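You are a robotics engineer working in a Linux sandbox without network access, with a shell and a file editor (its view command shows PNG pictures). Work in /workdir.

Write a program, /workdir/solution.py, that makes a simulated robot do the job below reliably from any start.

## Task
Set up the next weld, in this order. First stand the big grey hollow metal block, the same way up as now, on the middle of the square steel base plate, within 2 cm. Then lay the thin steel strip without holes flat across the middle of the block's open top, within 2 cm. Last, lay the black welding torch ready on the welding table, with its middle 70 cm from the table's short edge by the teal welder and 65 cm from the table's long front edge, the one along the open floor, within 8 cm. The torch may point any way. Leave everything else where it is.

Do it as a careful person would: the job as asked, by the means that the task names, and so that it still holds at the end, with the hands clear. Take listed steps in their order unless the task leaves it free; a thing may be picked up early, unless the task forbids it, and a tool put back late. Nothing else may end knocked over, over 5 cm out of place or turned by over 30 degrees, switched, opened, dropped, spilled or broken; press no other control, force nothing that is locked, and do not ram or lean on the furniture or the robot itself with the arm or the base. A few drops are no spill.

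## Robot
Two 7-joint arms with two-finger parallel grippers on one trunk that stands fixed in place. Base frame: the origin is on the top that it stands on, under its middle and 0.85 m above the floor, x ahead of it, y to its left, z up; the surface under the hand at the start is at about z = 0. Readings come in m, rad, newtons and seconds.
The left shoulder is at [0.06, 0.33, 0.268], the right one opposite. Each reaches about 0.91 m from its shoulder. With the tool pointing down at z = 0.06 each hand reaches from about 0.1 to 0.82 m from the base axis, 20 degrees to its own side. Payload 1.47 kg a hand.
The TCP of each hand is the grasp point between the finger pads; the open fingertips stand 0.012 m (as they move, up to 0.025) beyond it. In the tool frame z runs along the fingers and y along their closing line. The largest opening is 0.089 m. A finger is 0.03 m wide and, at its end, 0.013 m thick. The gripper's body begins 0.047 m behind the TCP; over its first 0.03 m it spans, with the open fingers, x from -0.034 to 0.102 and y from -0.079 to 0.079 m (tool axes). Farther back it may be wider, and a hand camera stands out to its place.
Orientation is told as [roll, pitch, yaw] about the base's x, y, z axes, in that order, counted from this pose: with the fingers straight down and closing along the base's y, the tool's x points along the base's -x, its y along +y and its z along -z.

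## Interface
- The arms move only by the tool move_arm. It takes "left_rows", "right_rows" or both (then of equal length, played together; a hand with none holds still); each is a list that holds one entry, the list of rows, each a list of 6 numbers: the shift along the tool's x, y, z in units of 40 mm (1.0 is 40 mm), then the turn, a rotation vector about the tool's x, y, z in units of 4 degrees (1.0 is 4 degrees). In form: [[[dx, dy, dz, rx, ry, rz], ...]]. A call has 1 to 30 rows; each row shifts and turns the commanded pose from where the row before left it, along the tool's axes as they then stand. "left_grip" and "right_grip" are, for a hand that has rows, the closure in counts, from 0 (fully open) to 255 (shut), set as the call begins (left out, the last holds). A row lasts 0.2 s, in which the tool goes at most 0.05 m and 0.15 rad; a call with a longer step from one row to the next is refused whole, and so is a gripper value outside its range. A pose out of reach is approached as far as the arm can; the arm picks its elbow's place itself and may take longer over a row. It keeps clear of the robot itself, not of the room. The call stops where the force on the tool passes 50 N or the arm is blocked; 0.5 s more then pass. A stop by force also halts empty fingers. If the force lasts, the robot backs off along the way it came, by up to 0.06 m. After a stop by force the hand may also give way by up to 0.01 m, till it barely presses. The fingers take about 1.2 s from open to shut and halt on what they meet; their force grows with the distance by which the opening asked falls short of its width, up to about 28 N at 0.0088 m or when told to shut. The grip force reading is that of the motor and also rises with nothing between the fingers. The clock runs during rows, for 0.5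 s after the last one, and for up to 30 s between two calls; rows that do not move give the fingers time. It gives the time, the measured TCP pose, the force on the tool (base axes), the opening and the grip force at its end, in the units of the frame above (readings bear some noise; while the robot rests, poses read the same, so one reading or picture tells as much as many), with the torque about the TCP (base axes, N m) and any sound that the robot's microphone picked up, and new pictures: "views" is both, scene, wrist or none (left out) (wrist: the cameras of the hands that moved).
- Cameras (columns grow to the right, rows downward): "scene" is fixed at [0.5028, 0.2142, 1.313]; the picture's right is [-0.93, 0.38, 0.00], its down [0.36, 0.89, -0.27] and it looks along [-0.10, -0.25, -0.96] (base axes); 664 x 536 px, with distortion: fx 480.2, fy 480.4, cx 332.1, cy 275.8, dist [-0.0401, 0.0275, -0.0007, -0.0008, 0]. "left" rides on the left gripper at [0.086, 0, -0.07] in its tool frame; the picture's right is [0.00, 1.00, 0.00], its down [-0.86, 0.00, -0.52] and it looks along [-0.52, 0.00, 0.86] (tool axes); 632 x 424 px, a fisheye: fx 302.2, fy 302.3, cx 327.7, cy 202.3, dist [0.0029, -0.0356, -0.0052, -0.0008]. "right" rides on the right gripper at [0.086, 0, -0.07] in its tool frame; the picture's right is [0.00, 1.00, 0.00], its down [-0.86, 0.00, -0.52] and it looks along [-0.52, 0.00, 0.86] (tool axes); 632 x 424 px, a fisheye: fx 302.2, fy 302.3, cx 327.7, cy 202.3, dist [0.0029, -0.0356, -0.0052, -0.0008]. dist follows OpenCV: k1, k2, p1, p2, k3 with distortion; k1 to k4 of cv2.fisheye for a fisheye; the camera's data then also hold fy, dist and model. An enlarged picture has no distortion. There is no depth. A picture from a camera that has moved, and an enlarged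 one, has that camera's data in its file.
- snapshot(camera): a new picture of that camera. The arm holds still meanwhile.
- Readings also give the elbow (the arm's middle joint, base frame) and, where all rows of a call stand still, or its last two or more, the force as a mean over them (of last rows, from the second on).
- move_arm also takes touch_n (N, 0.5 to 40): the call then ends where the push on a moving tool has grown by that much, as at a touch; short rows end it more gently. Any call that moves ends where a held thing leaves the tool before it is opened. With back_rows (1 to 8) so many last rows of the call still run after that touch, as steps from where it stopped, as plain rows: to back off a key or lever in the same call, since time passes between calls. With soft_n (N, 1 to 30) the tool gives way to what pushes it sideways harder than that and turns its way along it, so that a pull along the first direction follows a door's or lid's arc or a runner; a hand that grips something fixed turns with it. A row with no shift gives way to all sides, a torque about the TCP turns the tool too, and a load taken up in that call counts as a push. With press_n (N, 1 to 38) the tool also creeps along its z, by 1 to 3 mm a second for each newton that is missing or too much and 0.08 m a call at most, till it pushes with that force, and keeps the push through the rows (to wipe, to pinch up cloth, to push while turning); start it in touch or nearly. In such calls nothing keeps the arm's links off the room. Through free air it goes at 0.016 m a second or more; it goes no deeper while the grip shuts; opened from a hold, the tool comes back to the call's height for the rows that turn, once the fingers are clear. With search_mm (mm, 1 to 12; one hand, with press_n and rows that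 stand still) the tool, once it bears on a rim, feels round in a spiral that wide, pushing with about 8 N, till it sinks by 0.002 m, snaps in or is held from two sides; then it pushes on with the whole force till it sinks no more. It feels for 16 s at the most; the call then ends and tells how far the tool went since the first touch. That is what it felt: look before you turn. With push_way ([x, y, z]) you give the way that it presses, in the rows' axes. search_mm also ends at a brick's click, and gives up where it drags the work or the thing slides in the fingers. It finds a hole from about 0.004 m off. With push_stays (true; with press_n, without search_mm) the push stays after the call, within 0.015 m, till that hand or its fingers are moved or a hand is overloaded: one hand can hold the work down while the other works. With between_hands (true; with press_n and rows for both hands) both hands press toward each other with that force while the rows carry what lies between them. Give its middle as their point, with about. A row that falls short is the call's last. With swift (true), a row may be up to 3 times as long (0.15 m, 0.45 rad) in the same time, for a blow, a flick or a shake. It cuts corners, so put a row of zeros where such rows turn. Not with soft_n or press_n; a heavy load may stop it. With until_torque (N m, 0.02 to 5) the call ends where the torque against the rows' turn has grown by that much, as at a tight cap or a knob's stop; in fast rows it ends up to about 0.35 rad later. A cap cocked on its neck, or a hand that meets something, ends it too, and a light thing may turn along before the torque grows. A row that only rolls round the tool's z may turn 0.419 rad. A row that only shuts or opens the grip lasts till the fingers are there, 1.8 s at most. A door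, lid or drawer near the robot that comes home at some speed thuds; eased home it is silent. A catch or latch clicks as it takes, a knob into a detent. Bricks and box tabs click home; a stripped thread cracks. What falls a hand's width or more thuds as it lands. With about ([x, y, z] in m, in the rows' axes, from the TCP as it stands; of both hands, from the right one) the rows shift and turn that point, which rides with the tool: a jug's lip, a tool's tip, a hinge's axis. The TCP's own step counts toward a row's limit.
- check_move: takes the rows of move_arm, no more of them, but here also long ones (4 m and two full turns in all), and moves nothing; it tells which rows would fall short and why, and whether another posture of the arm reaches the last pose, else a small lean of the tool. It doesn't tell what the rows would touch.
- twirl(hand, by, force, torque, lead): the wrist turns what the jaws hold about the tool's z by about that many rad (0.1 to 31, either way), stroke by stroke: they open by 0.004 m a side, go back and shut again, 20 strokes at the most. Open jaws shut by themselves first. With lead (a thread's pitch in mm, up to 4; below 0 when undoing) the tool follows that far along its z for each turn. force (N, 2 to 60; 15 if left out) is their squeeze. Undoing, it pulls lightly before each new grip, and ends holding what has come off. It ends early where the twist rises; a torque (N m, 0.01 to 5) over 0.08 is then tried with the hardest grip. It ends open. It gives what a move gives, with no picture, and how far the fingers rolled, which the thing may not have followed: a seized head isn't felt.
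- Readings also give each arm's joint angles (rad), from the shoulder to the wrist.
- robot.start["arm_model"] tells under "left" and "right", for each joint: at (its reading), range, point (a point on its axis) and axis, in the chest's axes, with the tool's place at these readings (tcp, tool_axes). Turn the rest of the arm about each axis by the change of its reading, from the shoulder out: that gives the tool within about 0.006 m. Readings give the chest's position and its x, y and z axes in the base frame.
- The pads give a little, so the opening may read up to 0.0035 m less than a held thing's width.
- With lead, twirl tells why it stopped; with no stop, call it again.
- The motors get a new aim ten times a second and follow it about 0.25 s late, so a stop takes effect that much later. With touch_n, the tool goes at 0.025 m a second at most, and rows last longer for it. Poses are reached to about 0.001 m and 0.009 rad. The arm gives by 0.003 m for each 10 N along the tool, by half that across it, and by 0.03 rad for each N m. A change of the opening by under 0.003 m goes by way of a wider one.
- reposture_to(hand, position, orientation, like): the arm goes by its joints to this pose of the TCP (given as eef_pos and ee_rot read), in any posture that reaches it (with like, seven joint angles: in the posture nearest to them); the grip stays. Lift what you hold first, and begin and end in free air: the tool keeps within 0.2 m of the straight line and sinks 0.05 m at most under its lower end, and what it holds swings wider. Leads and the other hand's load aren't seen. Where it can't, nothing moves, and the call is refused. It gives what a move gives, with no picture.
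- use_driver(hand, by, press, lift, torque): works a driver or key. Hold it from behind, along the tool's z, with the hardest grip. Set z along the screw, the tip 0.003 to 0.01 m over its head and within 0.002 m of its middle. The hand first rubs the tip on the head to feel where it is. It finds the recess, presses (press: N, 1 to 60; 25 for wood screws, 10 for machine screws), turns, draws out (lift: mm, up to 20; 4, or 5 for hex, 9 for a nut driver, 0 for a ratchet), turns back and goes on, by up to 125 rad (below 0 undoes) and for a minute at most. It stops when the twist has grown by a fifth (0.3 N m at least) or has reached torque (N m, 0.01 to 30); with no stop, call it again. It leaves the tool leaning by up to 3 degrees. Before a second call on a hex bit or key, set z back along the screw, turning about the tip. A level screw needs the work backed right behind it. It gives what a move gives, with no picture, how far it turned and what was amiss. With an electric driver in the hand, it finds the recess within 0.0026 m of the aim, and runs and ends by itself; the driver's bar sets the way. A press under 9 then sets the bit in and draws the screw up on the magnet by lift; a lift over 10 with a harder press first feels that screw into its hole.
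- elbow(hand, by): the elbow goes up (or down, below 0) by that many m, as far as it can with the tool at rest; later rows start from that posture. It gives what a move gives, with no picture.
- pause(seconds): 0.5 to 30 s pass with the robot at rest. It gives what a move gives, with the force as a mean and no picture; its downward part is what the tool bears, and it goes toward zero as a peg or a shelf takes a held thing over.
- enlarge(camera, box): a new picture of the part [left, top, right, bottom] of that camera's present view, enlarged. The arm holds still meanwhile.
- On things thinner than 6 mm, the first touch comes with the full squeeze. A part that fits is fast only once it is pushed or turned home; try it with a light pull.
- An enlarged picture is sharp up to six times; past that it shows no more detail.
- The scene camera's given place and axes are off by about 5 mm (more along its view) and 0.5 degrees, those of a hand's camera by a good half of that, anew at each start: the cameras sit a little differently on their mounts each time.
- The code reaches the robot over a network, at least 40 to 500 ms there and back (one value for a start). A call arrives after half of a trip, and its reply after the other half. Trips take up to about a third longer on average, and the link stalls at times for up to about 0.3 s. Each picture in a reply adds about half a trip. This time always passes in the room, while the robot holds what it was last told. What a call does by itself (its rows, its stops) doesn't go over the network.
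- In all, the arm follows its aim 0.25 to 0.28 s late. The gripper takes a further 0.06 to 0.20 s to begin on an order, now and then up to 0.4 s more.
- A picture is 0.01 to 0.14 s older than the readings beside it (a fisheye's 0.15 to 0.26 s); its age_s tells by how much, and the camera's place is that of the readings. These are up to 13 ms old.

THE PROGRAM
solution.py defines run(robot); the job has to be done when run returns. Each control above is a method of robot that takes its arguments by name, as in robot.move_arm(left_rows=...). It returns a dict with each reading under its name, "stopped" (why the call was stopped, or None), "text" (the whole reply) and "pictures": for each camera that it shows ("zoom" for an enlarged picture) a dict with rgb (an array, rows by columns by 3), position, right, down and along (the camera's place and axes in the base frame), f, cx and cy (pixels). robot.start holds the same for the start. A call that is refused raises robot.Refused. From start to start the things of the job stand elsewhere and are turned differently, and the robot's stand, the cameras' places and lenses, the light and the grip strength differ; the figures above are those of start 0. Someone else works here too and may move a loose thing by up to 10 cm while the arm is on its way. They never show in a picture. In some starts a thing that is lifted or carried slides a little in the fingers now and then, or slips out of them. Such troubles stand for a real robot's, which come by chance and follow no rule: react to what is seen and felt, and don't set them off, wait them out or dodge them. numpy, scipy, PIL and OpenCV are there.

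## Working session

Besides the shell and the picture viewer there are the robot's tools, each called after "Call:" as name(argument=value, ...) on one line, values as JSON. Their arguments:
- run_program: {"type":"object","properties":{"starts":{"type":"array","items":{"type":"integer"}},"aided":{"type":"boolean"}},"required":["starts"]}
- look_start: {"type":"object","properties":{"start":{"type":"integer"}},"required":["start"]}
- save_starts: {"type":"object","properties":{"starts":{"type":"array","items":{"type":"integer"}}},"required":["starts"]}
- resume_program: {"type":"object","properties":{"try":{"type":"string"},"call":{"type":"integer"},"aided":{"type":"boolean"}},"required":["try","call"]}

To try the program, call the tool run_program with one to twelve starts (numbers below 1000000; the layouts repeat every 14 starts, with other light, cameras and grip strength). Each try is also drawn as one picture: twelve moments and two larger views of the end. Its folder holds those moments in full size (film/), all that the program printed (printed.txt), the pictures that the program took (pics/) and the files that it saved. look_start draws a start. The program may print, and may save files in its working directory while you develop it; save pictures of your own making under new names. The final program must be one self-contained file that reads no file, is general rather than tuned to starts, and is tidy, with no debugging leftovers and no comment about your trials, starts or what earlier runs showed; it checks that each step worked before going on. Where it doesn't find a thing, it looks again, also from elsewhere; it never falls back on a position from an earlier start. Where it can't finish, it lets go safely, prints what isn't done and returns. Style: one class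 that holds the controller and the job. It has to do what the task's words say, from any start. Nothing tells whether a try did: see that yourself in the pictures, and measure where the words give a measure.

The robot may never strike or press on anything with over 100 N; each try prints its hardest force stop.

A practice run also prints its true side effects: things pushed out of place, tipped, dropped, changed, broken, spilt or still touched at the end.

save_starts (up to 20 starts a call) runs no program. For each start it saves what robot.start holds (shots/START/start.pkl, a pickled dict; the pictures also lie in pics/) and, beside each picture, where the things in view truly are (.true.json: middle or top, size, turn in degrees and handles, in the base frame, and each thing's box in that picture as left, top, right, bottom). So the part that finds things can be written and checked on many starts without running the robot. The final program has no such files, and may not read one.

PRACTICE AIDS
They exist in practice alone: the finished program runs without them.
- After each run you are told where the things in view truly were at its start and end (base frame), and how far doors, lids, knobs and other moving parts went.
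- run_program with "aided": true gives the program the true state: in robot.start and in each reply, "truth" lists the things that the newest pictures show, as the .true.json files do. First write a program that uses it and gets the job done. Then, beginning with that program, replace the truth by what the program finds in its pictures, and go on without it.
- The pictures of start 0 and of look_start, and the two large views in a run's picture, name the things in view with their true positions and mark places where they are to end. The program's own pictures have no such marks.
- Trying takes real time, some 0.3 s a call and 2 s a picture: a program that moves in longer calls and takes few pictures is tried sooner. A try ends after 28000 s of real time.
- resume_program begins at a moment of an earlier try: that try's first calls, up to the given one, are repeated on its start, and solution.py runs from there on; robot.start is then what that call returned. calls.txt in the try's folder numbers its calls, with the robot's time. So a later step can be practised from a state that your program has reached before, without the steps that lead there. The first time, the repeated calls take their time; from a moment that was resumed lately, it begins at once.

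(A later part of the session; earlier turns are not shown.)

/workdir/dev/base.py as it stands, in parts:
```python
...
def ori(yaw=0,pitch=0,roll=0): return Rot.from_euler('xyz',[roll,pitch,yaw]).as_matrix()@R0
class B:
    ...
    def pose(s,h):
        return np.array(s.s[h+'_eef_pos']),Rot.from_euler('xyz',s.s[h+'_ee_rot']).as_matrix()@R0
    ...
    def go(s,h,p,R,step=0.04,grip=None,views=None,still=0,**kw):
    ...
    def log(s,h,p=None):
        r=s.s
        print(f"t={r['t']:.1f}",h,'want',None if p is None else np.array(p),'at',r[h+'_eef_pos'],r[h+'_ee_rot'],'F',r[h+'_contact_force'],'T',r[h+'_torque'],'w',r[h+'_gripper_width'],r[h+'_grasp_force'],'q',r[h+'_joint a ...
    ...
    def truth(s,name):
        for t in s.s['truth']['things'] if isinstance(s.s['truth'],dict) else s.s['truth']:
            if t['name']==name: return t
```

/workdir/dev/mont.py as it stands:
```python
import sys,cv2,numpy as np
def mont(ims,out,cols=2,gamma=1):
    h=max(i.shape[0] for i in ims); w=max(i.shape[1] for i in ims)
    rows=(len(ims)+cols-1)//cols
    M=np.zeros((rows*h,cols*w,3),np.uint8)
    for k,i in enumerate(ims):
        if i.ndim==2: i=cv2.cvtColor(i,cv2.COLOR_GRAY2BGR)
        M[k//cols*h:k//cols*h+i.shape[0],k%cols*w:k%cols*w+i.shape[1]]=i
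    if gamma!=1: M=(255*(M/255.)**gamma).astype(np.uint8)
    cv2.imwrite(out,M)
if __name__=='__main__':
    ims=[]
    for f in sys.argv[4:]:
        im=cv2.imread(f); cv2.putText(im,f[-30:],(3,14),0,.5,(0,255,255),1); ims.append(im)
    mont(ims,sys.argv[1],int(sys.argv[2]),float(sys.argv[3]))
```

Call:
run_program(starts=[0], aided=true)

```text
start 0: the program ran to its end; ended at 127 s after 45 calls; force stops 0; side effects: none; picture: runs/004_start0/film.png
truly, at the start (base frame, m): hollow metal block middle [0.42, 0.03, 0.048], turned -90.0 degrees; base plate top top [0.594, 0.292, 0.008], turned -90.0 degrees; steel test strip middle [0.203, 0.144, 0.003], turned -90.0 degrees; welding torch middle [0.549, -0.333, 0.027], turned -30.0 degrees; welding table tool side top [0.57, -0.39, 0.0], turned -90.0 degrees; steel base plate middle [0.594, 0.292, 0.004], turned -90.0 degrees; knurled fixture pin middle [0.55, 0.4, 0.009], turned -19.0 degrees; flat fixture stop middle [0.55, 0.427, 0.006], turned -90.0 degrees; knurled fixture pin middle [0.55, 0.45, 0.009], turned -90.0 degrees; knurled fixture pin middle [0.7, 0.25, 0.009], turned 55.0 degrees; knurled fixture pin middle [0.7, 0.3, 0.009], turned -16.0 degrees; knurled fixture pin middle [0.65, 0.4, 0.009], turned 18.0 degrees; flat fixture stop middle [0.7, 0.277, 0.006], turned -90.0 degrees; gas nozzle middle [0.513, -0.128, 0.027], turned -30.0 degrees; flat fixture stop middle [0.65, 0.427, 0.006], turned -90.0 degrees; knurled fixture pin middle [0.65, 0.45, 0.009], turned -53.0 degrees
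truly, at the end (base frame, m): hollow metal block middle [0.42, 0.03, 0.048], turned -90.0 degrees; base plate top top [0.594, 0.292, 0.008], turned -90.0 degrees; steel test strip middle [0.203, 0.144, 0.003], turned -90.0 degrees; welding torch middle [0.557, -0.319, 0.027], turned -25.0 degrees; welding table tool side top [0.57, -0.39, 0.0], turned -90.0 degrees; torch trigger middle [0.457, -0.43, 0.053], slid to -0.0 (shut 0.0, open 0.003); gas nozzle middle [0.503, -0.118, 0.027], turned -25.0 degrees; knurled fixture pin middle [0.55, 0.45, 0.009], turned -90.0 degrees; knurled fixture pin middle [0.55, 0.4, 0.009], turned -19.0 degrees; flat fixture stop middle [0.55, 0.427, 0.006], turned -90.0 degrees; steel base plate middle [0.594, 0.292, 0.004], turned -90.0 degrees; knurled fixture pin middle [0.65, 0.45, 0.009], turned -53.0 degrees; knurled fixture pin middle [0.65, 0.4, 0.009], turned 18.0 degrees; flat fixture stop middle [0.65, 0.427, 0.006], turned -90.0 degrees; knurled fixture pin middle [0.85, -0.525, 0.033], turned -90.0 degrees; spare gas nozzle middle [0.788, -0.65, 0.048], turned -90.0 degrees
truly, parts that move: torch trigger slides from 0 (shut) to 3 (open) mm: -0 at the start, -0 to -0 on the way, -0 at the end; anti-spatter spray bottle trigger turns from 0 (shut) to 20 (open) degrees: -0 at the start, -0 to -0 on the way, -0 at the end
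, 0.513, -1.255] None
t=108.1 right want [ 0.4535 -0.3853  0.039 ] at [0.451, -0.3861, 0.0354] [-0.005, -0.002, -1.628] F [1.2, -3.9, -12.6] T [-0.02, 0.08, 0.04] w 0.0455 27.0 q [-1.197, 0.284, 1.005, 2.499, -0.48, 0.545, -1.302] None
   truth welding torch [0.55, -0.318, 0.026] -26.0 95 [-0.023, 0.076]
   truth gas nozzle [0.497, -0.117, 0.018] -26.0 95 [0.003, 0.032]
   mean [0.17, -3.87, -12.42]
t=110.8 right want [ 0.4535 -0.3853  0.054 ] at [0.4519, -0.3863, 0.0566] [-0.007, 0.007, -1.627] F [-0.6, -4.4, -13.2] T [0.09, 0.2, 0.0] w 0.0451 26.5 q [-1.306, 0.209, 1.131, 2.498, -0.333, 0.586, -1.415] None
   truth welding torch [0.549, -0.319, 0.036] -26.0 96 [-0.034, 0.106]
   truth gas nozzle [0.498, -0.117, 0.037] -26.0 96 [0.02, 0.053]
   mean [-0.51, -4.81, -13.2]
t=114.0 right want [ 0.4535 -0.3853  0.084 ] at [0.4517, -0.3844, 0.0859] [-0.007, 0.003, -1.627] F [-0.5, -5.0, -14.7] T [0.2, 0.39, -0.02] w 0.0451 27.4 q [-1.649, 0.066, 1.504, 2.492, -0.106, 0.653, -1.576] None
   truth welding torch [0.548, -0.317, 0.06] -26.0 95 [-0.017, 0.138]
   truth gas nozzle [0.497, -0.115, 0.075] -26.0 95 [0.058, 0.091]
   truth torch trigger [0.456, -0.427, 0.109] None None None
   mean [-0.37, -4.88, -15.33]
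t=117.3 right want [ 0.4535 -0.3853  0.124 ] at [0.4554, -0.3858, 0.1218] [0.007, -0.005, -1.621] F [-1.8, -7.8, -15.8] T [0.07, 0.28, -0.09] w 0.0451 27.2 q [-1.269, -0.176, 1.127, 2.457, 0.223, 0.764, -1.829] None
   truth welding torch [0.544, -0.313, 0.079] -25.0 94 [-0.026, 0.184]
   truth gas nozzle [0.497, -0.117, 0.13] -25.0 94 [0.113, 0.147]
   truth torch trigger [0.465, -0.432, 0.132] None None None
   mean [-0.5, -7.89, -15.52]
t=121.5 right want [ 0.4535 -0.3853  0.028 ] at [0.4597, -0.3853, 0.0401] [0.019, -0.016, -1.621] F [-9.6, -2.2, 19.4] T [-0.11, 0.13, -0.09] w 0.0458 27.2 q [-1.182, 0.279, 1.0, 2.489, -0.501, 0.534, -1.285] None
t=125.1 right want None at [0.459, -0.3852, 0.04] [0.018, -0.014, -1.618] F [0.6, -0.3, -0.2] T [0.0, -0.01, 0.0] w 0.0889 0.1 q [-1.183, 0.276, 1.004, 2.491, -0.492, 0.532, -1.293] None
t=126.8 right want [ 0.4535 -0.3853  0.124 ] at [0.4522, -0.3842, 0.1139] [-0.005, 0.007, -1.62] F [-0.7, 0.7, 0.2] T [0.0, 0.0, 0.02] w 0.0889 0.0 q [-1.34, -0.164, 1.199, 2.464, 0.234, 0.757, -1.84] None
   truth welding torch [0.557, -0.319, 0.027] -25.0 90 [0.0, 0.054]
   truth gas nozzle [0.503, -0.118, 0.027] -25.0 90 [0.016, 0.038]
   truth torch trigger [0.457, -0.43, 0.053] None None None
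   mean [-0.4, 0.18, 0.59]
```

```bash
cd /workdir; grep -E "^t=|==|truth|mean" runs/004_start0/printed.txt | sed -E 's/ q \[[^]]*\]//' | cut -c1-260; ls runs/004_start0/pics | grep png | tr '\n' ' '
```

```text
t=2.2 left want [0.35 0.45 0.3 ] at [0.3488, 0.4506, 0.3001] [-0.002, -0.004, 0.0] F [0.7, 0.0, 0.2] T [-0.02, 0.05, 0.01] w 0.089 0.1 None
===== diag
t=5.1 right want [ 0.528 -0.371  0.13 ] at [0.5287, -0.3702, 0.1295] [-0.003, 0.0, -0.646] F [-0.2, 0.2, 0.1] T [0.01, -0.02, -0.03] w 0.0681 0.0 None
t=6.5 right want [ 0.528 -0.371  0.08 ] at [0.5271, -0.3711, 0.0806] [0.0, 0.002, -0.646] F [0.9, 0.3, 0.2] T [-0.02, 0.03, -0.03] w 0.0681 0.1 None
t=9.6 right want [ 0.528 -0.371  0.03 ] at [0.529, -0.3717, 0.0306] [0.003, 0.0, -0.646] F [0.5, -0.1, 0.4] T [0.0, 0.0, 0.0] w 0.0681 0.0 None
t=12.3 right want None at [0.5281, -0.3733, 0.0308] [0.003, 0.0, -0.651] F [-2.4, -1.6, 1.2] T [-0.21, -0.03, -0.27] w 0.0317 28.1 None
t=14.8 right want [ 0.528 -0.371  0.045] at [0.5267, -0.3704, 0.0393] [0.007, -0.003, -0.635] F [-0.1, -3.4, -10.1] T [0.32, -0.39, 0.16] w 0.0317 27.5 None
   truth welding torch [0.546, -0.329, 0.035] -28.0 89 [-0.004, 0.074]
   truth gas nozzle [0.502, -0.126, 0.027] -28.0 89 [0.015, 0.039]
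   truth torch trigger [0.438, -0.434, 0.056] None None None
   mean [-0.27, -3.21, -10.92]
t=17.4 right want [ 0.528 -0.371  0.06 ] at [0.5275, -0.3717, 0.0599] [0.009, -0.002, -0.648] F [-0.9, -5.4, -13.5] T [0.45, -0.59, 0.4] w 0.032 28.1 None
   truth welding torch [0.546, -0.33, 0.051] -28.0 90 [-0.01, 0.112]
   truth gas nozzle [0.507, -0.128, 0.019] -28.0 90 [0.006, 0.033]
   truth torch trigger [0.436, -0.433, 0.067] None None None
   mean [-1.02, -5.33, -13.28]
t=20.6 right want [ 0.528 -0.371  0.09 ] at [0.5283, -0.3702, 0.0892] [-0.002, 0.0, -0.642] F [0.0, -4.6, -13.2] T [0.37, -0.52, 0.22] w 0.0352 28.2 None
   truth welding torch [0.545, -0.328, 0.078] -27.0 86 [-0.027, 0.183]
   truth gas nozzle [0.507, -0.129, 0.027] -27.0 86 [0.01, 0.044]
   truth torch trigger [0.438, -0.435, 0.07] None None None
   mean [-1.12, -4.73, -13.03]
t=23.9 right want [ 0.528 -0.371  0.13 ] at [0.5273, -0.3704, 0.1333] [-0.004, 0.01, -0.658] F [-1.7, -2.7, -14.2] T [0.63, -0.38, -0.15] w 0.0392 27.8 None
   truth welding torch [0.539, -0.327, 0.118] -26.0 81 [-0.04, 0.276]
   truth gas nozzle [0.504, -0.137, 0.04] -26.0 81 [0.019, 0.061]
   truth torch trigger [0.454, -0.447, 0.079] None None None
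   mean [-1.19, -3.3, -14.99]
t=28.3 right want [ 0.528 -0.371  0.034] at [0.5323, -0.3711, 0.0397] [-0.007, 0.0, -0.637] F [1.9, -2.1, -6.4] T [0.22, 0.09, 0.14] w 0.0321 28.3 None
t=31.7 right want None at [0.5309, -0.3711, 0.0416] [-0.002, -0.005, -0.635] F [-0.3, -0.5, -0.3] T [0.03, 0.02, 0.02] w 0.0676 0.0 None
t=33.5 right want [ 0.528 -0.371  0.13 ] at [0.5289, -0.3684, 0.1251] [-0.01, -0.001, -0.651] F [0.3, -0.5, 0.6] T [-0.01, -0.01, 0.0] w 0.0676 0.1 None
   truth welding torch [0.549, -0.329, 0.027] -28.0 90 [0.0, 0.054]
   truth gas nozzle [0.505, -0.125, 0.027] -28.0 90 [0.016, 0.038]
   truth torch trigger [0.444, -0.435, 0.053] None None None
   mean [-0.36, -0.13, 0.26]
===== seg1
t=37.8 right want [ 0.4977 -0.3498  0.134 ] at [0.4983, -0.3512, 0.1349] [0.0, 0.0, -0.105] F [0.6, 0.2, 0.5] T [-0.02, -0.03, 0.04] w 0.0676 0.1 None
t=39.3 right want [ 0.4977 -0.3498  0.084 ] at [0.4977, -0.3498, 0.0846] [0.0, 0.002, -0.105] F [-0.5, -0.3, -0.4] T [0.02, 0.02, 0.03] w 0.0676 0.3 None
t=42.3 right want [ 0.4977 -0.3498  0.034 ] at [0.4973, -0.3496, 0.0328] [0.0, 0.002, -0.105] F [-0.2, -0.8, 0.3] T [0.01, -0.03, -0.01] w 0.0676 0.0 None
t=45.0 right want None at [0.4969, -0.3546, 0.0338] [-0.007, 0.0, -0.106] F [-0.5, -6.1, 2.5] T [-0.33, 0.09, 0.05] w 0.0369 28.2 None
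t=47.5 right want [ 0.4977 -0.3498  0.049 ] at [0.4953, -0.349, 0.0421] [0.014, 0.004, -0.103] F [-0.2, -5.5, -13.8] T [0.35, -0.19, 0.2] w 0.0369 27.9 None
   truth welding torch [0.548, -0.322, 0.036] -27.0 89 [0.003, 0.069]
   truth gas nozzle [0.502, -0.119, 0.041] -27.0 89 [0.029, 0.053]
   truth torch trigger [0.443, -0.43, 0.059] None None None
   mean [-0.77, -5.37, -13.39]
t=50.2 right want [ 0.4977 -0.3498  0.064 ] at [0.4969, -0.3495, 0.0627] [0.011, 0.004, -0.101] F [0.0, -5.6, -13.5] T [0.49, -0.23, 0.15] w 0.0369 28.2 None
   truth welding torch [0.549, -0.323, 0.056] -27.0 89 [0.024, 0.089]
   truth gas nozzle [0.503, -0.12, 0.061] -27.0 89 [0.049, 0.073]
   truth torch trigger [0.444, -0.43, 0.08] None None None
   mean [-0.6, -4.91, -14.05]
t=53.4 right want [ 0.4977 -0.3498  0.094 ] at [0.4975, -0.3483, 0.0991] [0.005, -0.009, -0.108] F [-1.1, -5.8, -15.3] T [0.78, -0.32, 0.23] w 0.0372 27.5 None
   truth welding torch [0.55, -0.322, 0.093] -27.0 89 [0.061, 0.125]
   truth gas nozzle [0.505, -0.118, 0.096] -27.0 89 [0.084, 0.108]
   truth torch trigger [0.444, -0.429, 0.116] None None None
   mean [-0.69, -5.53, -15.5]
t=56.5 right want [ 0.4977 -0.3498  0.134 ] at [0.4974, -0.3496, 0.1321] [0.007, -0.002, -0.11] F [-0.7, -6.0, -17.0] T [1.06, -0.4, 0.14] w 0.0372 27.7 None
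   truth welding torch [0.549, -0.321, 0.128] -26.0 88 [0.091, 0.164]
   truth gas nozzle [0.499, -0.119, 0.13] -26.0 88 [0.118, 0.143]
   truth torch trigger [0.446, -0.431, 0.148] None None None
   mean [-0.74, -6.22, -16.68]
t=60.6 right want [ 0.4977 -0.3498  0.038 ] at [0.5017, -0.3493, 0.0421] [-0.019, -0.002, -0.102] F [0.5, -1.9, -12.9] T [0.34, -0.17, 0.02] w 0.0372 27.9 None
t=63.2 right want None at [0.5016, -0.3489, 0.0428] [-0.028, 0.002, -0.101] F [0.1, -0.9, -0.1] T [-0.01, 0.02, 0.03] w 0.0677 0.1 None
t=65.0 right want [ 0.4977 -0.3498  0.134 ] at [0.4972, -0.3495, 0.1333] [0.0, 0.002, -0.103] F [0.4, 0.2, -0.9] T [-0.02, -0.01, 0.0] w 0.0677 0.2 None
   truth welding torch [0.553, -0.322, 0.027] -26.0 90 [0.0, 0.054]
   truth gas nozzle [0.502, -0.12, 0.027] -26.0 90 [0.016, 0.038]
   truth torch trigger [0.452, -0.431, 0.053] None None None
   mean [-0.38, -0.09, 0.59]
===== diag2
t=67.2 right want [ 0.5232 -0.3542  0.13  ] at [0.5232, -0.3541, 0.1308] [-0.002, 0.0, -0.578] F [0.8, 0.3, 0.5] T [0.07, 0.01, 0.02] w 0.065 0.0 None
t=68.6 right want [ 0.5232 -0.3542  0.08  ] at [0.5236, -0.353, 0.0795] [0.0, -0.002, -0.576] F [0.2, 0.6, -0.2] T [0.0, 0.04, -0.01] w 0.065 0.0 None
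t=71.4 right want [ 0.5232 -0.3542  0.03  ] at [0.5239, -0.3556, 0.0297] [0.0, -0.002, -0.576] F [0.3, -0.1, 0.0] T [0.0, 0.03, -0.01] w 0.065 0.1 None
t=74.1 right want None at [0.5227, -0.3578, 0.03] [0.0, -0.002, -0.571] F [-1.9, -4.1, -0.1] T [-0.21, 0.2, 0.32] w 0.0364 27.6 None
t=76.6 right want [ 0.5232 -0.3542  0.045 ] at [0.5211, -0.3559, 0.0379] [0.01, 0.0, -0.571] F [-1.5, -5.8, -12.9] T [0.16, -0.42, 0.38] w 0.0355 27.0 None
   truth welding torch [0.551, -0.321, 0.038] -27.0 87 [-0.009, 0.084]
   truth gas nozzle [0.505, -0.118, 0.036] -27.0 87 [0.022, 0.049]
   truth torch trigger [0.445, -0.428, 0.054] None None None
   mean [-0.56, -6.01, -12.15]
t=79.3 right want [ 0.5232 -0.3542  0.06  ] at [0.5226, -0.3522, 0.0597] [0.002, 0.0, -0.578] F [0.5, -5.8, -13.5] T [0.23, -0.5, 0.3] w 0.0355 27.9 None
   truth welding torch [0.548, -0.316, 0.064] -27.0 84 [-0.018, 0.146]
   truth gas nozzle [0.5, -0.113, 0.05] -27.0 84 [0.033, 0.067]
   truth torch trigger [0.442, -0.424, 0.064] None None None
   mean [-0.52, -5.17, -13.98]
t=82.5 right want [ 0.5232 -0.3542  0.09  ] at [0.5234, -0.3533, 0.0938] [0.005, 0.004, -0.581] F [-0.4, -4.1, -13.8] T [0.37, -0.52, 0.08] w 0.0366 28.1 None
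   truth welding torch [0.544, -0.315, 0.101] -25.0 81 [-0.009, 0.211]
   truth gas nozzle [0.49, -0.115, 0.08] -25.0 81 [0.06, 0.1]
   truth torch trigger [0.444, -0.428, 0.086] None None None
   mean [-0.43, -4.18, -14.42]
t=85.7 right want [ 0.5232 -0.3542  0.13  ] at [0.5232, -0.3544, 0.1304] [0.0, 0.005, -0.579] F [-0.9, -5.8, -15.7] T [0.57, -0.48, 0.04] w 0.0376 27.4 None
   truth welding torch [0.541, -0.315, 0.14] -25.0 78 [0.009, 0.27]
   truth gas nozzle [0.482, -0.117, 0.114] -25.0 78 [0.092, 0.136]
   truth torch trigger [0.447, -0.431, 0.114] None None None
   mean [-0.93, -5.11, -15.41]
t=90.1 right want [ 0.5232 -0.3542  0.034 ] at [0.5284, -0.3542, 0.0392] [-0.007, -0.007, -0.572] F [1.6, -2.4, -7.2] T [0.21, -0.04, 0.12] w 0.0326 28.2 None
t=93.6 right want None at [0.5281, -0.3546, 0.0396] [0.002, -0.007, -0.567] F [0.0, 0.7, 1.0] T [0.0, 0.0, -0.03] w 0.0645 0.0 None
t=95.3 right want [ 0.5232 -0.3542  0.13  ] at [0.5232, -0.3516, 0.1252] [-0.016, -0.004, -0.584] F [0.4, -1.1, 0.0] T [0.0, 0.0, 0.0] w 0.0645 0.1 None
   truth welding torch [0.552, -0.316, 0.027] -25.0 90 [0.0, 0.054]
   truth gas nozzle [0.497, -0.115, 0.027] -25.0 90 [0.016, 0.038]
   truth torch trigger [0.452, -0.427, 0.053] None None None
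   mean [-0.33, -0.12, 0.58]
===== barrel
t=98.5 right want [ 0.4535 -0.3853  0.124 ] at [0.4522, -0.3851, 0.1258] [-0.003, -0.002, -1.621] F [0.2, -0.4, 0.3] T [-0.02, -0.01, -0.03] w 0.0892 0.1 None
t=100.0 right want [ 0.4535 -0.3853  0.074 ] at [0.4534, -0.3842, 0.0743] [-0.003, 0.0, -1.621] F [0.4, 0.1, -0.4] T [-0.05, 0.02, -0.02] w 0.0892 0.0 None
t=102.9 right want [ 0.4535 -0.3853  0.024 ] at [0.454, -0.3857, 0.0229] [0.004, -0.003, -1.629] F [1.0, 0.4, 0.3] T [-0.03, -0.01, 0.01] w 0.0892 0.0 None
t=105.7 right want None at [0.4538, -0.3856, 0.0237] [0.003, 0.002, -1.624] F [-0.9, 0.2, 2.2] T [-0.24, -0.3, -0.06] w 0.0452 27.8 None
t=108.1 right want [ 0.4535 -0.3853  0.039 ] at [0.451, -0.3861, 0.0354] [-0.005, -0.002, -1.628] F [1.2, -3.9, -12.6] T [-0.02, 0.08, 0.04] w 0.0455 27.0 None
   truth welding torch [0.55, -0.318, 0.026] -26.0 95 [-0.023, 0.076]
   truth gas nozzle [0.497, -0.117, 0.018] -26.0 95 [0.003, 0.032]
   mean [0.17, -3.87, -12.42]
t=110.8 right want [ 0.4535 -0.3853  0.054 ] at [0.4519, -0.3863, 0.0566] [-0.007, 0.007, -1.627] F [-0.6, -4.4, -13.2] T [0.09, 0.2, 0.0] w 0.0451 26.5 None
   truth welding torch [0.549, -0.319, 0.036] -26.0 96 [-0.034, 0.106]
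   truth gas nozzle [0.498, -0.117, 0.037] -26.0 96 [0.02, 0.053]
   mean [-0.51, -4.81, -13.2]
t=114.0 right want [ 0.4535 -0.3853  0.084 ] at [0.4517, -0.3844, 0.0859] [-0.007, 0.003, -1.627] F [-0.5, -5.0, -14.7] T [0.2, 0.39, -0.02] w 0.0451 27.4 None
   truth welding torch [0.548, -0.317, 0.06] -26.0 95 [-0.017, 0.138]
   truth gas nozzle [0.497, -0.115, 0.075] -26.0 95 [0.058, 0.091]
   truth torch trigger [0.456, -0.427, 0.109] None None None
   mean [-0.37, -4.88, -15.33]
t=117.3 right want [ 0.4535 -0.3853  0.124 ] at [0.4554, -0.3858, 0.1218] [0.007, -0.005, -1.621] F [-1.8, -7.8, -15.8] T [0.07, 0.28, -0.09] w 0.0451 27.2 None
   truth welding torch [0.544, -0.313, 0.079] -25.0 94 [-0.026, 0.184]
   truth gas nozzle [0.497, -0.117, 0.13] -25.0 94 [0.113, 0.147]
   truth torch trigger [0.465, -0.432, 0.132] None None None
   mean [-0.5, -7.89, -15.52]
t=121.5 right want [ 0.4535 -0.3853  0.028 ] at [0.4597, -0.3853, 0.0401] [0.019, -0.016, -1.621] F [-9.6, -2.2, 19.4] T [-0.11, 0.13, -0.09] w 0.0458 27.2 None
t=125.1 right want None at [0.459, -0.3852, 0.04] [0.018, -0.014, -1.618] F [0.6, -0.3, -0.2] T [0.0, -0.01, 0.0] w 0.0889 0.1 None
t=126.8 right want [ 0.4535 -0.3853  0.124 ] at [0.4522, -0.3842, 0.1139] [-0.005, 0.007, -1.62] F [-0.7, 0.7, 0.2] T [0.0, 0.0, 0.02] w 0.0889 0.0 None
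   truth welding torch [0.557, -0.319, 0.027] -25.0 90 [0.0, 0.054]
   truth gas nozzle [0.503, -0.118, 0.027] -25.0 90 [0.016, 0.038]
   truth torch trigger [0.457, -0.43, 0.053] None None None
   mean [-0.4, 0.18, 0.59]
000_left.png 000_right.png 000_scene.png 002_right.png 002_scene.png 005_right.png 007_right.png 008_right.png 008_scene.png 009_right.png 010_right.png 010_scene.png 014_right.png 014_scene.png 015_right.png 015_scene.png 018_right.png 020_right.png 021_right.png 021_scene.png 022_right.png 023_right.png 023_scene.png 027_right.png 027_scene.png 028_right.png 028_scene.png 031_right.png 033_right.png 034_right.png 034_scene.png 035_right.png 036_right.png 036_scene.png 040_right.png 040_scene.png 041_right.png 041_scene.png 044_right.png 046_right.png 047_right.png 047_scene.png 048_right.png 049_right.png 049_scene.png 053_right.png 053_scene.png 
```

```bash
cd /workdir; cat dev/base.py > solution.py; cat >> solution.py <<'E'
def run(robot):
    b=B(robot)
    b.go('right',[0.35,-0.45,0.3],ori(-1.57))
    b.go('left',[0.4,0.25,0.15],ori(1.57))
    pts=[(0.29,0.35),(0.215,0.105),(0.206,0.219),(0.175,0.139),(0.288,0.371),(0.178,0.027),(0.199,0.331),(0.224,0.355),(0.259,0.272),(0.256,0.252),(0.17,0.25),(0.17,0.4),(0.12,0.1),(0.12,0.0),(0.2,-0.07)]
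    def q(h,yaws):
        for x,y in pts:
            for yaw in yaws:
                p0,Ra=b.pose(h); R=ori(yaw)
                rows=b.rows(h,[x,y,0.15],R,n=4)+[[0,0,0.127/0.04/2,0,0,0]]*2
                r=robot.check_move(**{h+'_rows':[rows]})
                print(h,x,y,round(np.hypot(x-0.06,y-(0.33 if h=='left' else -0.33)),3),yaw,r['text'])
    q('left',[1.57])
    b.go('left',[0.4,0.25,0.15],ori(3.1)); b.go('left',[0.4,0.25,0.15],ori(4.71))
    q('left',[4.71])
    b.go('left',[0.4,0.25,0.15],ori(3.1)); b.go('left',[0.4,0.6,0.3],ori(2.))
    b.go('right',[0.35,-0.05,0.15],ori(-1.57))
    q('right',[-1.57])
E
```

```text
(no output)
```

Call:
run_program(starts=[0])

```text
start 0: the program ran to its end; ended at 35 s after 52 calls; force stops 0; side effects: none; picture: runs/005_start0/film.png
truly, at the start (base frame, m): hollow metal block middle [0.42, 0.03, 0.048], turned -90.0 degrees; base plate top top [0.594, 0.292, 0.008], turned -90.0 degrees; steel test strip middle [0.203, 0.144, 0.003], turned -90.0 degrees; welding torch middle [0.549, -0.333, 0.027], turned -30.0 degrees; welding table tool side top [0.57, -0.39, 0.0], turned -90.0 degrees; steel base plate middle [0.594, 0.292, 0.004], turned -90.0 degrees; knurled fixture pin middle [0.55, 0.4, 0.009], turned -19.0 degrees; flat fixture stop middle [0.55, 0.427, 0.006], turned -90.0 degrees; knurled fixture pin middle [0.55, 0.45, 0.009], turned -90.0 degrees; knurled fixture pin middle [0.7, 0.25, 0.009], turned 55.0 degrees; knurled fixture pin middle [0.7, 0.3, 0.009], turned -16.0 degrees; knurled fixture pin middle [0.65, 0.4, 0.009], turned 18.0 degrees; flat fixture stop middle [0.7, 0.277, 0.006], turned -90.0 degrees; gas nozzle middle [0.513, -0.128, 0.027], turned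 -30.0 degrees; flat fixture stop middle [0.65, 0.427, 0.006], turned -90.0 degrees; knurled fixture pin middle [0.65, 0.45, 0.009], turned -53.0 degrees
truly, at the end (base frame, m): hollow metal block middle [0.42, 0.03, 0.048], turned -90.0 degrees; base plate top top [0.594, 0.292, 0.008], turned -90.0 degrees; steel test strip middle [0.203, 0.144, 0.003], turned -90.0 degrees; welding torch middle [0.549, -0.333, 0.027], turned -30.0 degrees; welding table tool side top [0.57, -0.39, 0.0], turned -90.0 degrees; gas nozzle middle [0.513, -0.128, 0.027], turned -30.0 degrees; knurled fixture pin middle [0.55, 0.45, 0.009], turned -90.0 degrees; flat fixture stop middle [0.55, 0.427, 0.006], turned -90.0 degrees; knurled fixture pin middle [0.55, 0.4, 0.009], turned -19.0 degrees; knurled fixture pin middle [0.65, 0.45, 0.009], turned -53.0 degrees; torch trigger middle [0.439, -0.435, 0.053], slid to -0.0 (shut 0.0, open 0.003); flat fixture stop middle [0.65, 0.427, 0.006], turned -90.0 degrees; knurled fixture pin middle [0.65, 0.4, 0.009], turned 18.0 degrees; steel base plate middle [0.594, 0.292, 0.004], turned -90.0 degrees
truly, parts that move: torch trigger slides from 0 (shut) to 3 (open) mm: -0 at the start, -0 to -0 on the way, -0 at the end
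l short: row 5, 6 (row 5: the arm would meet the robot's body; short by 0.051 m and 0.0 rad; another posture of the arm reaches the last pose)
left 0.17 0.4 0.13 4.71 left hand would fall short: row 5, 6 (row 5: the arm would meet the robot's body; short by 0.056 m and 0.0 rad; no clear posture reaches the last pose from here; it does with the tool turned by [0.0, 0.524, 0.0] rad about the base axes)
left 0.12 0.1 0.238 4.71 every row is in reach
left 0.12 0.0 0.335 4.71 every row is in reach
left 0.2 -0.07 0.424 4.71 every row is in reach
t=24.9 left want [0.4  0.25 0.15] at [0.4, 0.2499, 0.1509] [0.0, 0.002, 3.1] F [0.5, -0.1, 0.4] T [0.0, 0.0, 0.0] w 0.089 0.0 q [0.712, -0.335, -0.475, 2.581, -0.199, 0.869, 0.349] None
t=28.5 left want [0.4 0.6 0.3] at [0.3984, 0.6007, 0.2987] [0.0, 0.003, 2.006] F [-0.6, 0.8, 0.9] T [-0.02, 0.0, -0.01] w 0.089 0.0 q [0.792, -0.578, -1.169, 1.974, -0.529, 1.436, -1.368] None
t=31.6 right want [ 0.35 -0.05  0.15] at [0.3505, -0.0469, 0.1507] [-0.004, 0.002, -1.573] F [-0.7, -0.7, 0.1] T [0.04, 0.0, -0.02] w 0.0891 0.1 q [0.764, -0.105, 0.007, 2.396, 0.005, 0.853, -0.803] None
right 0.29 0.35 0.718 -1.57 right hand would fall short: row 4 (row 4: the arm is stretched; short by 0.003 m and 0.0 rad; another posture of the arm reaches the last pose)
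right 0.215 0.105 0.462 -1.57 every row is in reach
right 0.206 0.219 0.568 -1.57 every row is in reach
right 0.175 0.139 0.483 -1.57 every row is in reach
right 0.288 0.371 0.737 -1.57 right hand would fall short: row 4, 5, 6 (row 4: the arm is stretched; short by 0.024 m and 0.0 rad; no clear posture reaches the last pose from here; it does with the tool turned by [0.262, 0.0, 0.0] rad about the base axes)
right 0.178 0.027 0.376 -1.57 every row is in reach
right 0.199 0.331 0.675 -1.57 right hand would fall short: row 4, 5, 6 (row 4: the arm would meet the other arm; short by 0.024 m and 0.0 rad; no clear posture reaches the last pose from here)
right 0.224 0.355 0.704 -1.57 every row is in reach
right 0.259 0.272 0.634 -1.57 every row is in reach
right 0.256 0.252 0.614 -1.57 every row is in reach
right 0.17 0.25 0.59 -1.57 every row is in reach
right 0.17 0.4 0.738 -1.57 right hand would fall short: row 4, 5, 6 (row 4: the arm would meet the other arm; short by 0.1 m and 0.0 rad; no clear posture reaches the last pose from here)
right 0.12 0.1 0.434 -1.57 every row is in reach
right 0.12 0.0 0.335 -1.57 every row is in reach
right 0.2 -0.07 0.295 -1.57 every row is in reach
```

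```bash
cd /workdir; cat runs/005_start0/printed.txt | cut -c1-420; P=runs/003_start0/pics; python dev/mont.py v/m2.png 2 0.8 $P/034_left.png $P/039_left.png $P/044_left.png $P/045_left.png $P/052_left.png $P/057_left.png
```

```text
t=4.0 right want [ 0.35 -0.45  0.3 ] at [0.3496, -0.4511, 0.2998] [0.002, -0.003, -1.573] F [-0.4, -0.5, 0.2] T [-0.01, 0.0, 0.01] w 0.0891 0.0 q [0.4, -0.716, -0.578, 2.335, -0.374, 1.443, -1.58] None
t=7.5 left want [0.4  0.25 0.15] at [0.3995, 0.2498, 0.149] [-0.002, -0.002, 1.574] F [-0.5, -0.7, 0.2] T [-0.01, -0.01, 0.0] w 0.089 0.1 q [0.984, -0.4, -0.74, 2.58, -0.347, 0.895, -1.061] None
left 0.29 0.35 0.231 1.57 every row is in reach
left 0.215 0.105 0.273 1.57 every row is in reach
left 0.206 0.219 0.183 1.57 left hand would fall short: row 6 (row 6: the arm would meet the robot's body; short by 0.02 m and 0.0 rad; another posture of the arm reaches the last pose)
left 0.175 0.139 0.223 1.57 every row is in reach
left 0.288 0.371 0.232 1.57 every row is in reach
left 0.178 0.027 0.325 1.57 every row is in reach
left 0.199 0.331 0.139 1.57 left hand would fall short: row 4, 5, 6 (row 4: the arm would meet the robot's body; short by 0.01 m and 0.0 rad; no clear posture reaches the last pose from here; it does with the tool turned by [0.0, 0.524, 0.0] rad about the base axes)
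left 0.224 0.355 0.166 1.57 left hand would fall short: row 6 (row 6: the arm would meet the robot's body; short by 0.053 m and 0.0 rad; another posture of the arm reaches the last pose)
left 0.259 0.272 0.207 1.57 every row is in reach
left 0.256 0.252 0.211 1.57 every row is in reach
left 0.17 0.25 0.136 1.57 left hand would fall short: row 5, 6 (row 5: the arm would meet the robot's body; short by 0.053 m and 0.0 rad; another posture of the arm reaches the last pose)
left 0.17 0.4 0.13 1.57 left hand would fall short: row 5, 6 (row 5: the arm would meet the robot's body; short by 0.053 m and 0.0 rad; no clear posture reaches the last pose from here; it does with the tool turned by [-0.192, 0.192, 0.0] rad about the base axes)
left 0.12 0.1 0.238 1.57 every row is in reach
left 0.12 0.0 0.335 1.57 every row is in reach
left 0.2 -0.07 0.424 1.57 every row is in reach
t=14.4 left want [0.4  0.25 0.15] at [0.3993, 0.25, 0.1509] [0.0, -0.002, 3.105] F [-0.2, 0.6, 0.4] T [0.03, 0.01, 0.05] w 0.089 0.1 q [0.719, -0.339, -0.482, 2.581, -0.201, 0.874, 0.354] None
t=17.9 left want [0.4  0.25 0.15] at [0.4, 0.2497, 0.1493] [0.0, -0.003, -1.58] F [0.6, 0.0, 0.4] T [0.01, 0.01, -0.03] w 0.089 0.1 q [0.483, -0.305, -0.251, 2.587, -0.094, 0.855, 1.869] None
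left 0.29 0.35 0.231 4.71 every row is in reach
left 0.215 0.105 0.273 4.71 every row is in reach
left 0.206 0.219 0.183 4.71 left hand would fall short: row 6 (row 6: the arm would meet the robot's body; short by 0.042 m and 0.0 rad; another posture of the arm reaches the last pose)
left 0.175 0.139 0.223 4.71 every row is in reach
left 0.288 0.371 0.232 4.71 every row is in reach
left 0.178 0.027 0.325 4.71 every row is in reach
left 0.199 0.331 0.139 4.71 left hand would fall short: row 4, 5, 6 (row 4: the arm would meet the robot's body; short by 0.013 m and 0.0 rad; no clear posture reaches the last pose from here; it does with the tool turned by [0.0, 0.524, 0.0] rad about the base axes)
left 0.224 0.355 0.166 4.71 left hand would fall short: row 6 (row 6: the arm would meet the robot's body; short by 0.062 m and 0.0 rad; another posture of the arm reaches the last pose)
left 0.259 0.272 0.207 4.71 every row is in reach
left 0.256 0.252 0.211 4.71 every row is in reach
left 0.17 0.25 0.136 4.71 left hand would fall short: row 5, 6 (row 5: the arm would meet the robot's body; short by 0.051 m and 0.0 rad; another posture of the arm reaches the last pose)
left 0.17 0.4 0.13 4.71 left hand would fall short: row 5, 6 (row 5: the arm would meet the robot's body; short by 0.056 m and 0.0 rad; no clear posture reaches the last pose from here; it does with the tool turned by [0.0, 0.524, 0.0] rad about the base axes)
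left 0.12 0.1 0.238 4.71 every row is in reach
left 0.12 0.0 0.335 4.71 every row is in reach
left 0.2 -0.07 0.424 4.71 every row is in reach
t=24.9 left want [0.4  0.25 0.15] at [0.4, 0.2499, 0.1509] [0.0, 0.002, 3.1] F [0.5, -0.1, 0.4] T [0.0, 0.0, 0.0] w 0.089 0.0 q [0.712, -0.335, -0.475, 2.581, -0.199, 0.869, 0.349] None
t=28.5 left want [0.4 0.6 0.3] at [0.3984, 0.6007, 0.2987] [0.0, 0.003, 2.006] F [-0.6, 0.8, 0.9] T [-0.02, 0.0, -0.01] w 0.089 0.0 q [0.792, -0.578, -1.169, 1.974, -0.529, 1.436, -1.368] None
t=31.6 right want [ 0.35 -0.05  0.15] at [0.3505, -0.0469, 0.1507] [-0.004, 0.002, -1.573] F [-0.7, -0.7, 0.1] T [0.04, 0.0, -0.02] w 0.0891 0.1 q [0.764, -0.105, 0.007, 2.396, 0.005, 0.853, -0.803] None
right 0.29 0.35 0.718 -1.57 right hand would fall short: row 4 (row 4: the arm is stretched; short by 0.003 m and 0.0 rad; another posture of the arm reaches the last pose)
right 0.215 0.105 0.462 -1.57 every row is in reach
right 0.206 0.219 0.568 -1.57 every row is in reach
right 0.175 0.139 0.483 -1.57 every row is in reach
right 0.288 0.371 0.737 -1.57 right hand would fall short: row 4, 5, 6 (row 4: the arm is stretched; short by 0.024 m and 0.0 rad; no clear posture reaches the last pose from here; it does with the tool turned by [0.262, 0.0, 0.0] rad about the base axes)
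right 0.178 0.027 0.376 -1.57 every row is in reach
right 0.199 0.331 0.675 -1.57 right hand would fall short: row 4, 5, 6 (row 4: the arm would meet the other arm; short by 0.024 m and 0.0 rad; no clear posture reaches the last pose from here)
right 0.224 0.355 0.704 -1.57 every row is in reach
right 0.259 0.272 0.634 -1.57 every row is in reach
right 0.256 0.252 0.614 -1.57 every row is in reach
right 0.17 0.25 0.59 -1.57 every row is in reach
right 0.17 0.4 0.738 -1.57 right hand would fall short: row 4, 5, 6 (row 4: the arm would meet the other arm; short by 0.1 m and 0.0 rad; no clear posture reaches the last pose from here)
right 0.12 0.1 0.434 -1.57 every row is in reach
right 0.12 0.0 0.335 -1.57 every row is in reach
right 0.2 -0.07 0.295 -1.57 every row is in reach
```

View /workdir/v/m2.png

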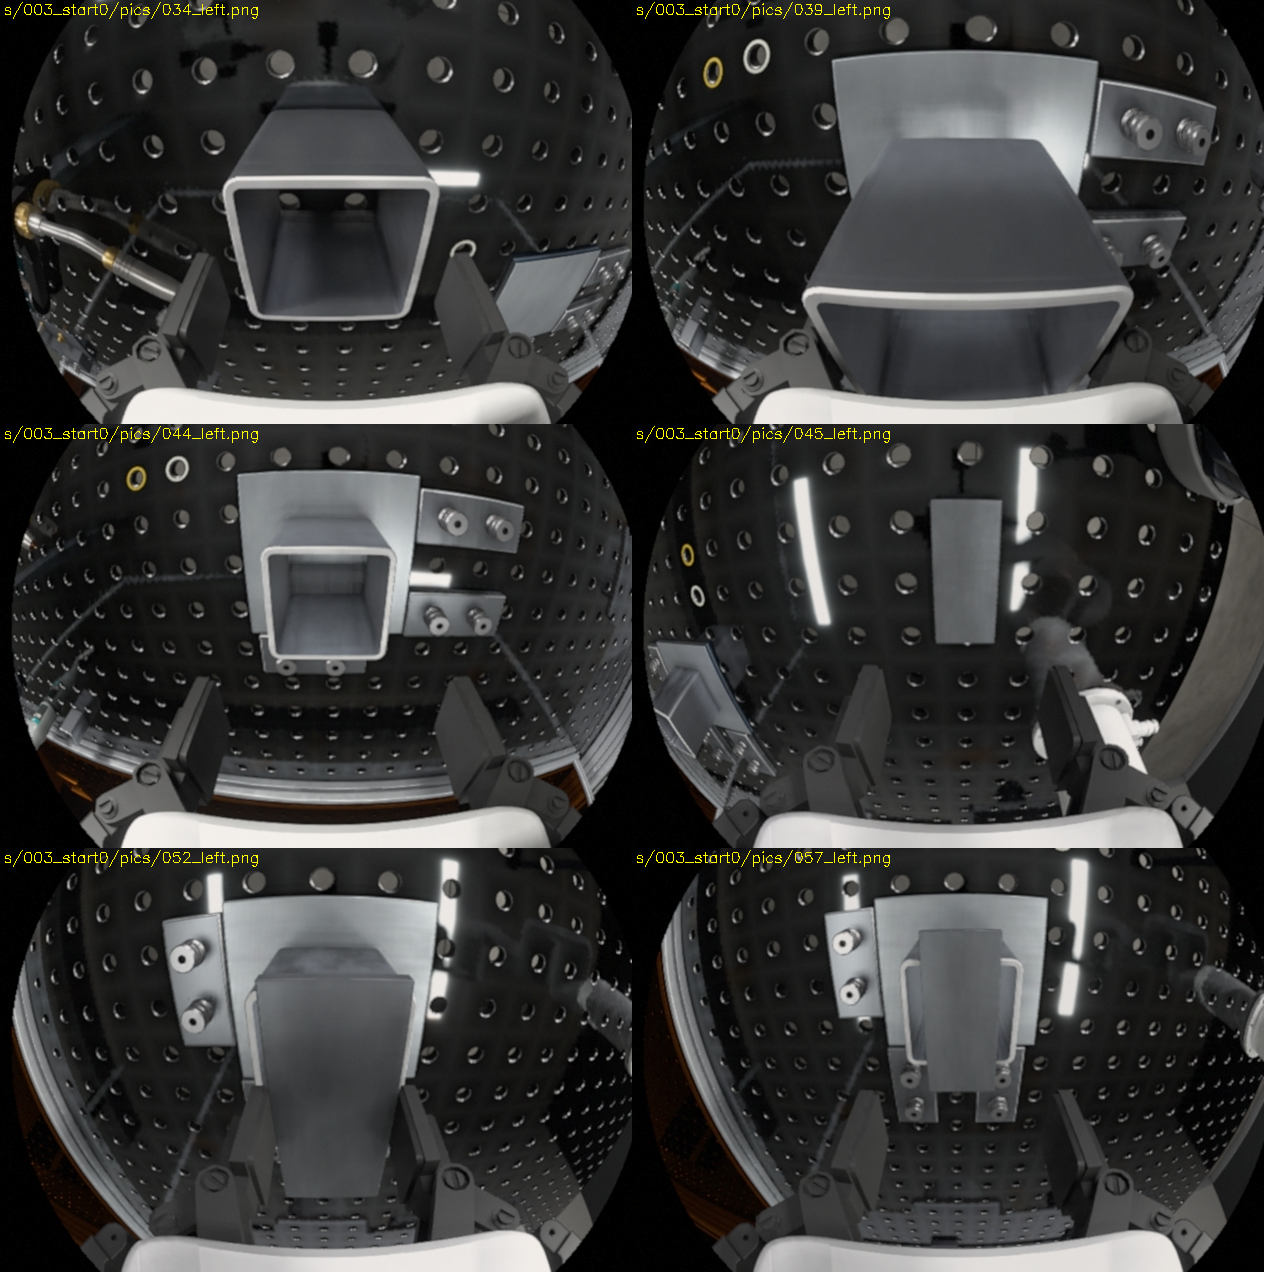

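```bash
cd /workdir; cat dev/base.py > solution.py; cat >> solution.py <<'E'
def run(robot):
    b=B(robot); Z=[[0.]*6]
    def grip(h,g,n=1,views=None):
        a={h+'_rows':[Z*n],h+'_grip':g}
        if views: a['views']=views
        r=robot.move_arm(**a); b.s.update(r); b.log(h); return r
    def tr(n='steel test strip'): print('   truth',b.truth(n))
    h='left'
    b.go('right',[0.35,-0.45,0.3],ori(-1.57))
    b.go('left',[0.36,0.3,0.2],ori(1.57),views='both',still=2); tr()
    c=np.array(b.truth('steel test strip')['centre']); c[2]=0.006
    d=c-[0.06,0.33,0.006]; hd=np.arctan2(d[1],d[0]); d/=np.linalg.norm(d)
    def tilted(t): return Rot.from_rotvec(np.cross([0,0,1],d)*np.radians(t)).as_matrix()@ori(hd+np.pi/2)
    for t in (5,10,15,20,25,30):
        R=tilted(t); p=c+d*0.01-R[:,2]*0.025
        rows=b.rows(h,p+[0,0,0.08],R,n=3)+[list(R.T@[0,0,-1])]*2
        print(t,robot.check_move(left_rows=[rows])['text'])
    R=tilted(22); p=c+d*0.003-R[:,2]*0.025
    b.go(h,p+[0,0,0.08],R,grip=255,still=3,views='both')
    b.go(h,p+[0,0,0.02],R,step=0.02)
    b.go(h,p-[0,0,0.01],R,step=0.002,touch_n=4,views='both'); tr()
    p,_=b.pose(h)
    r=b.go(h,p+d*0.13,R,step=0.008,press_n=10,push_way=[float(v) for v in R.T@[0,0,-1]],views='both'); print(r['text']); tr()
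    p,_=b.pose(h)
    b.go(h,p+[0,0,0.15],ori(np.pi/2),views='both',still=2); tr()
E
```

```text
(no output)
```

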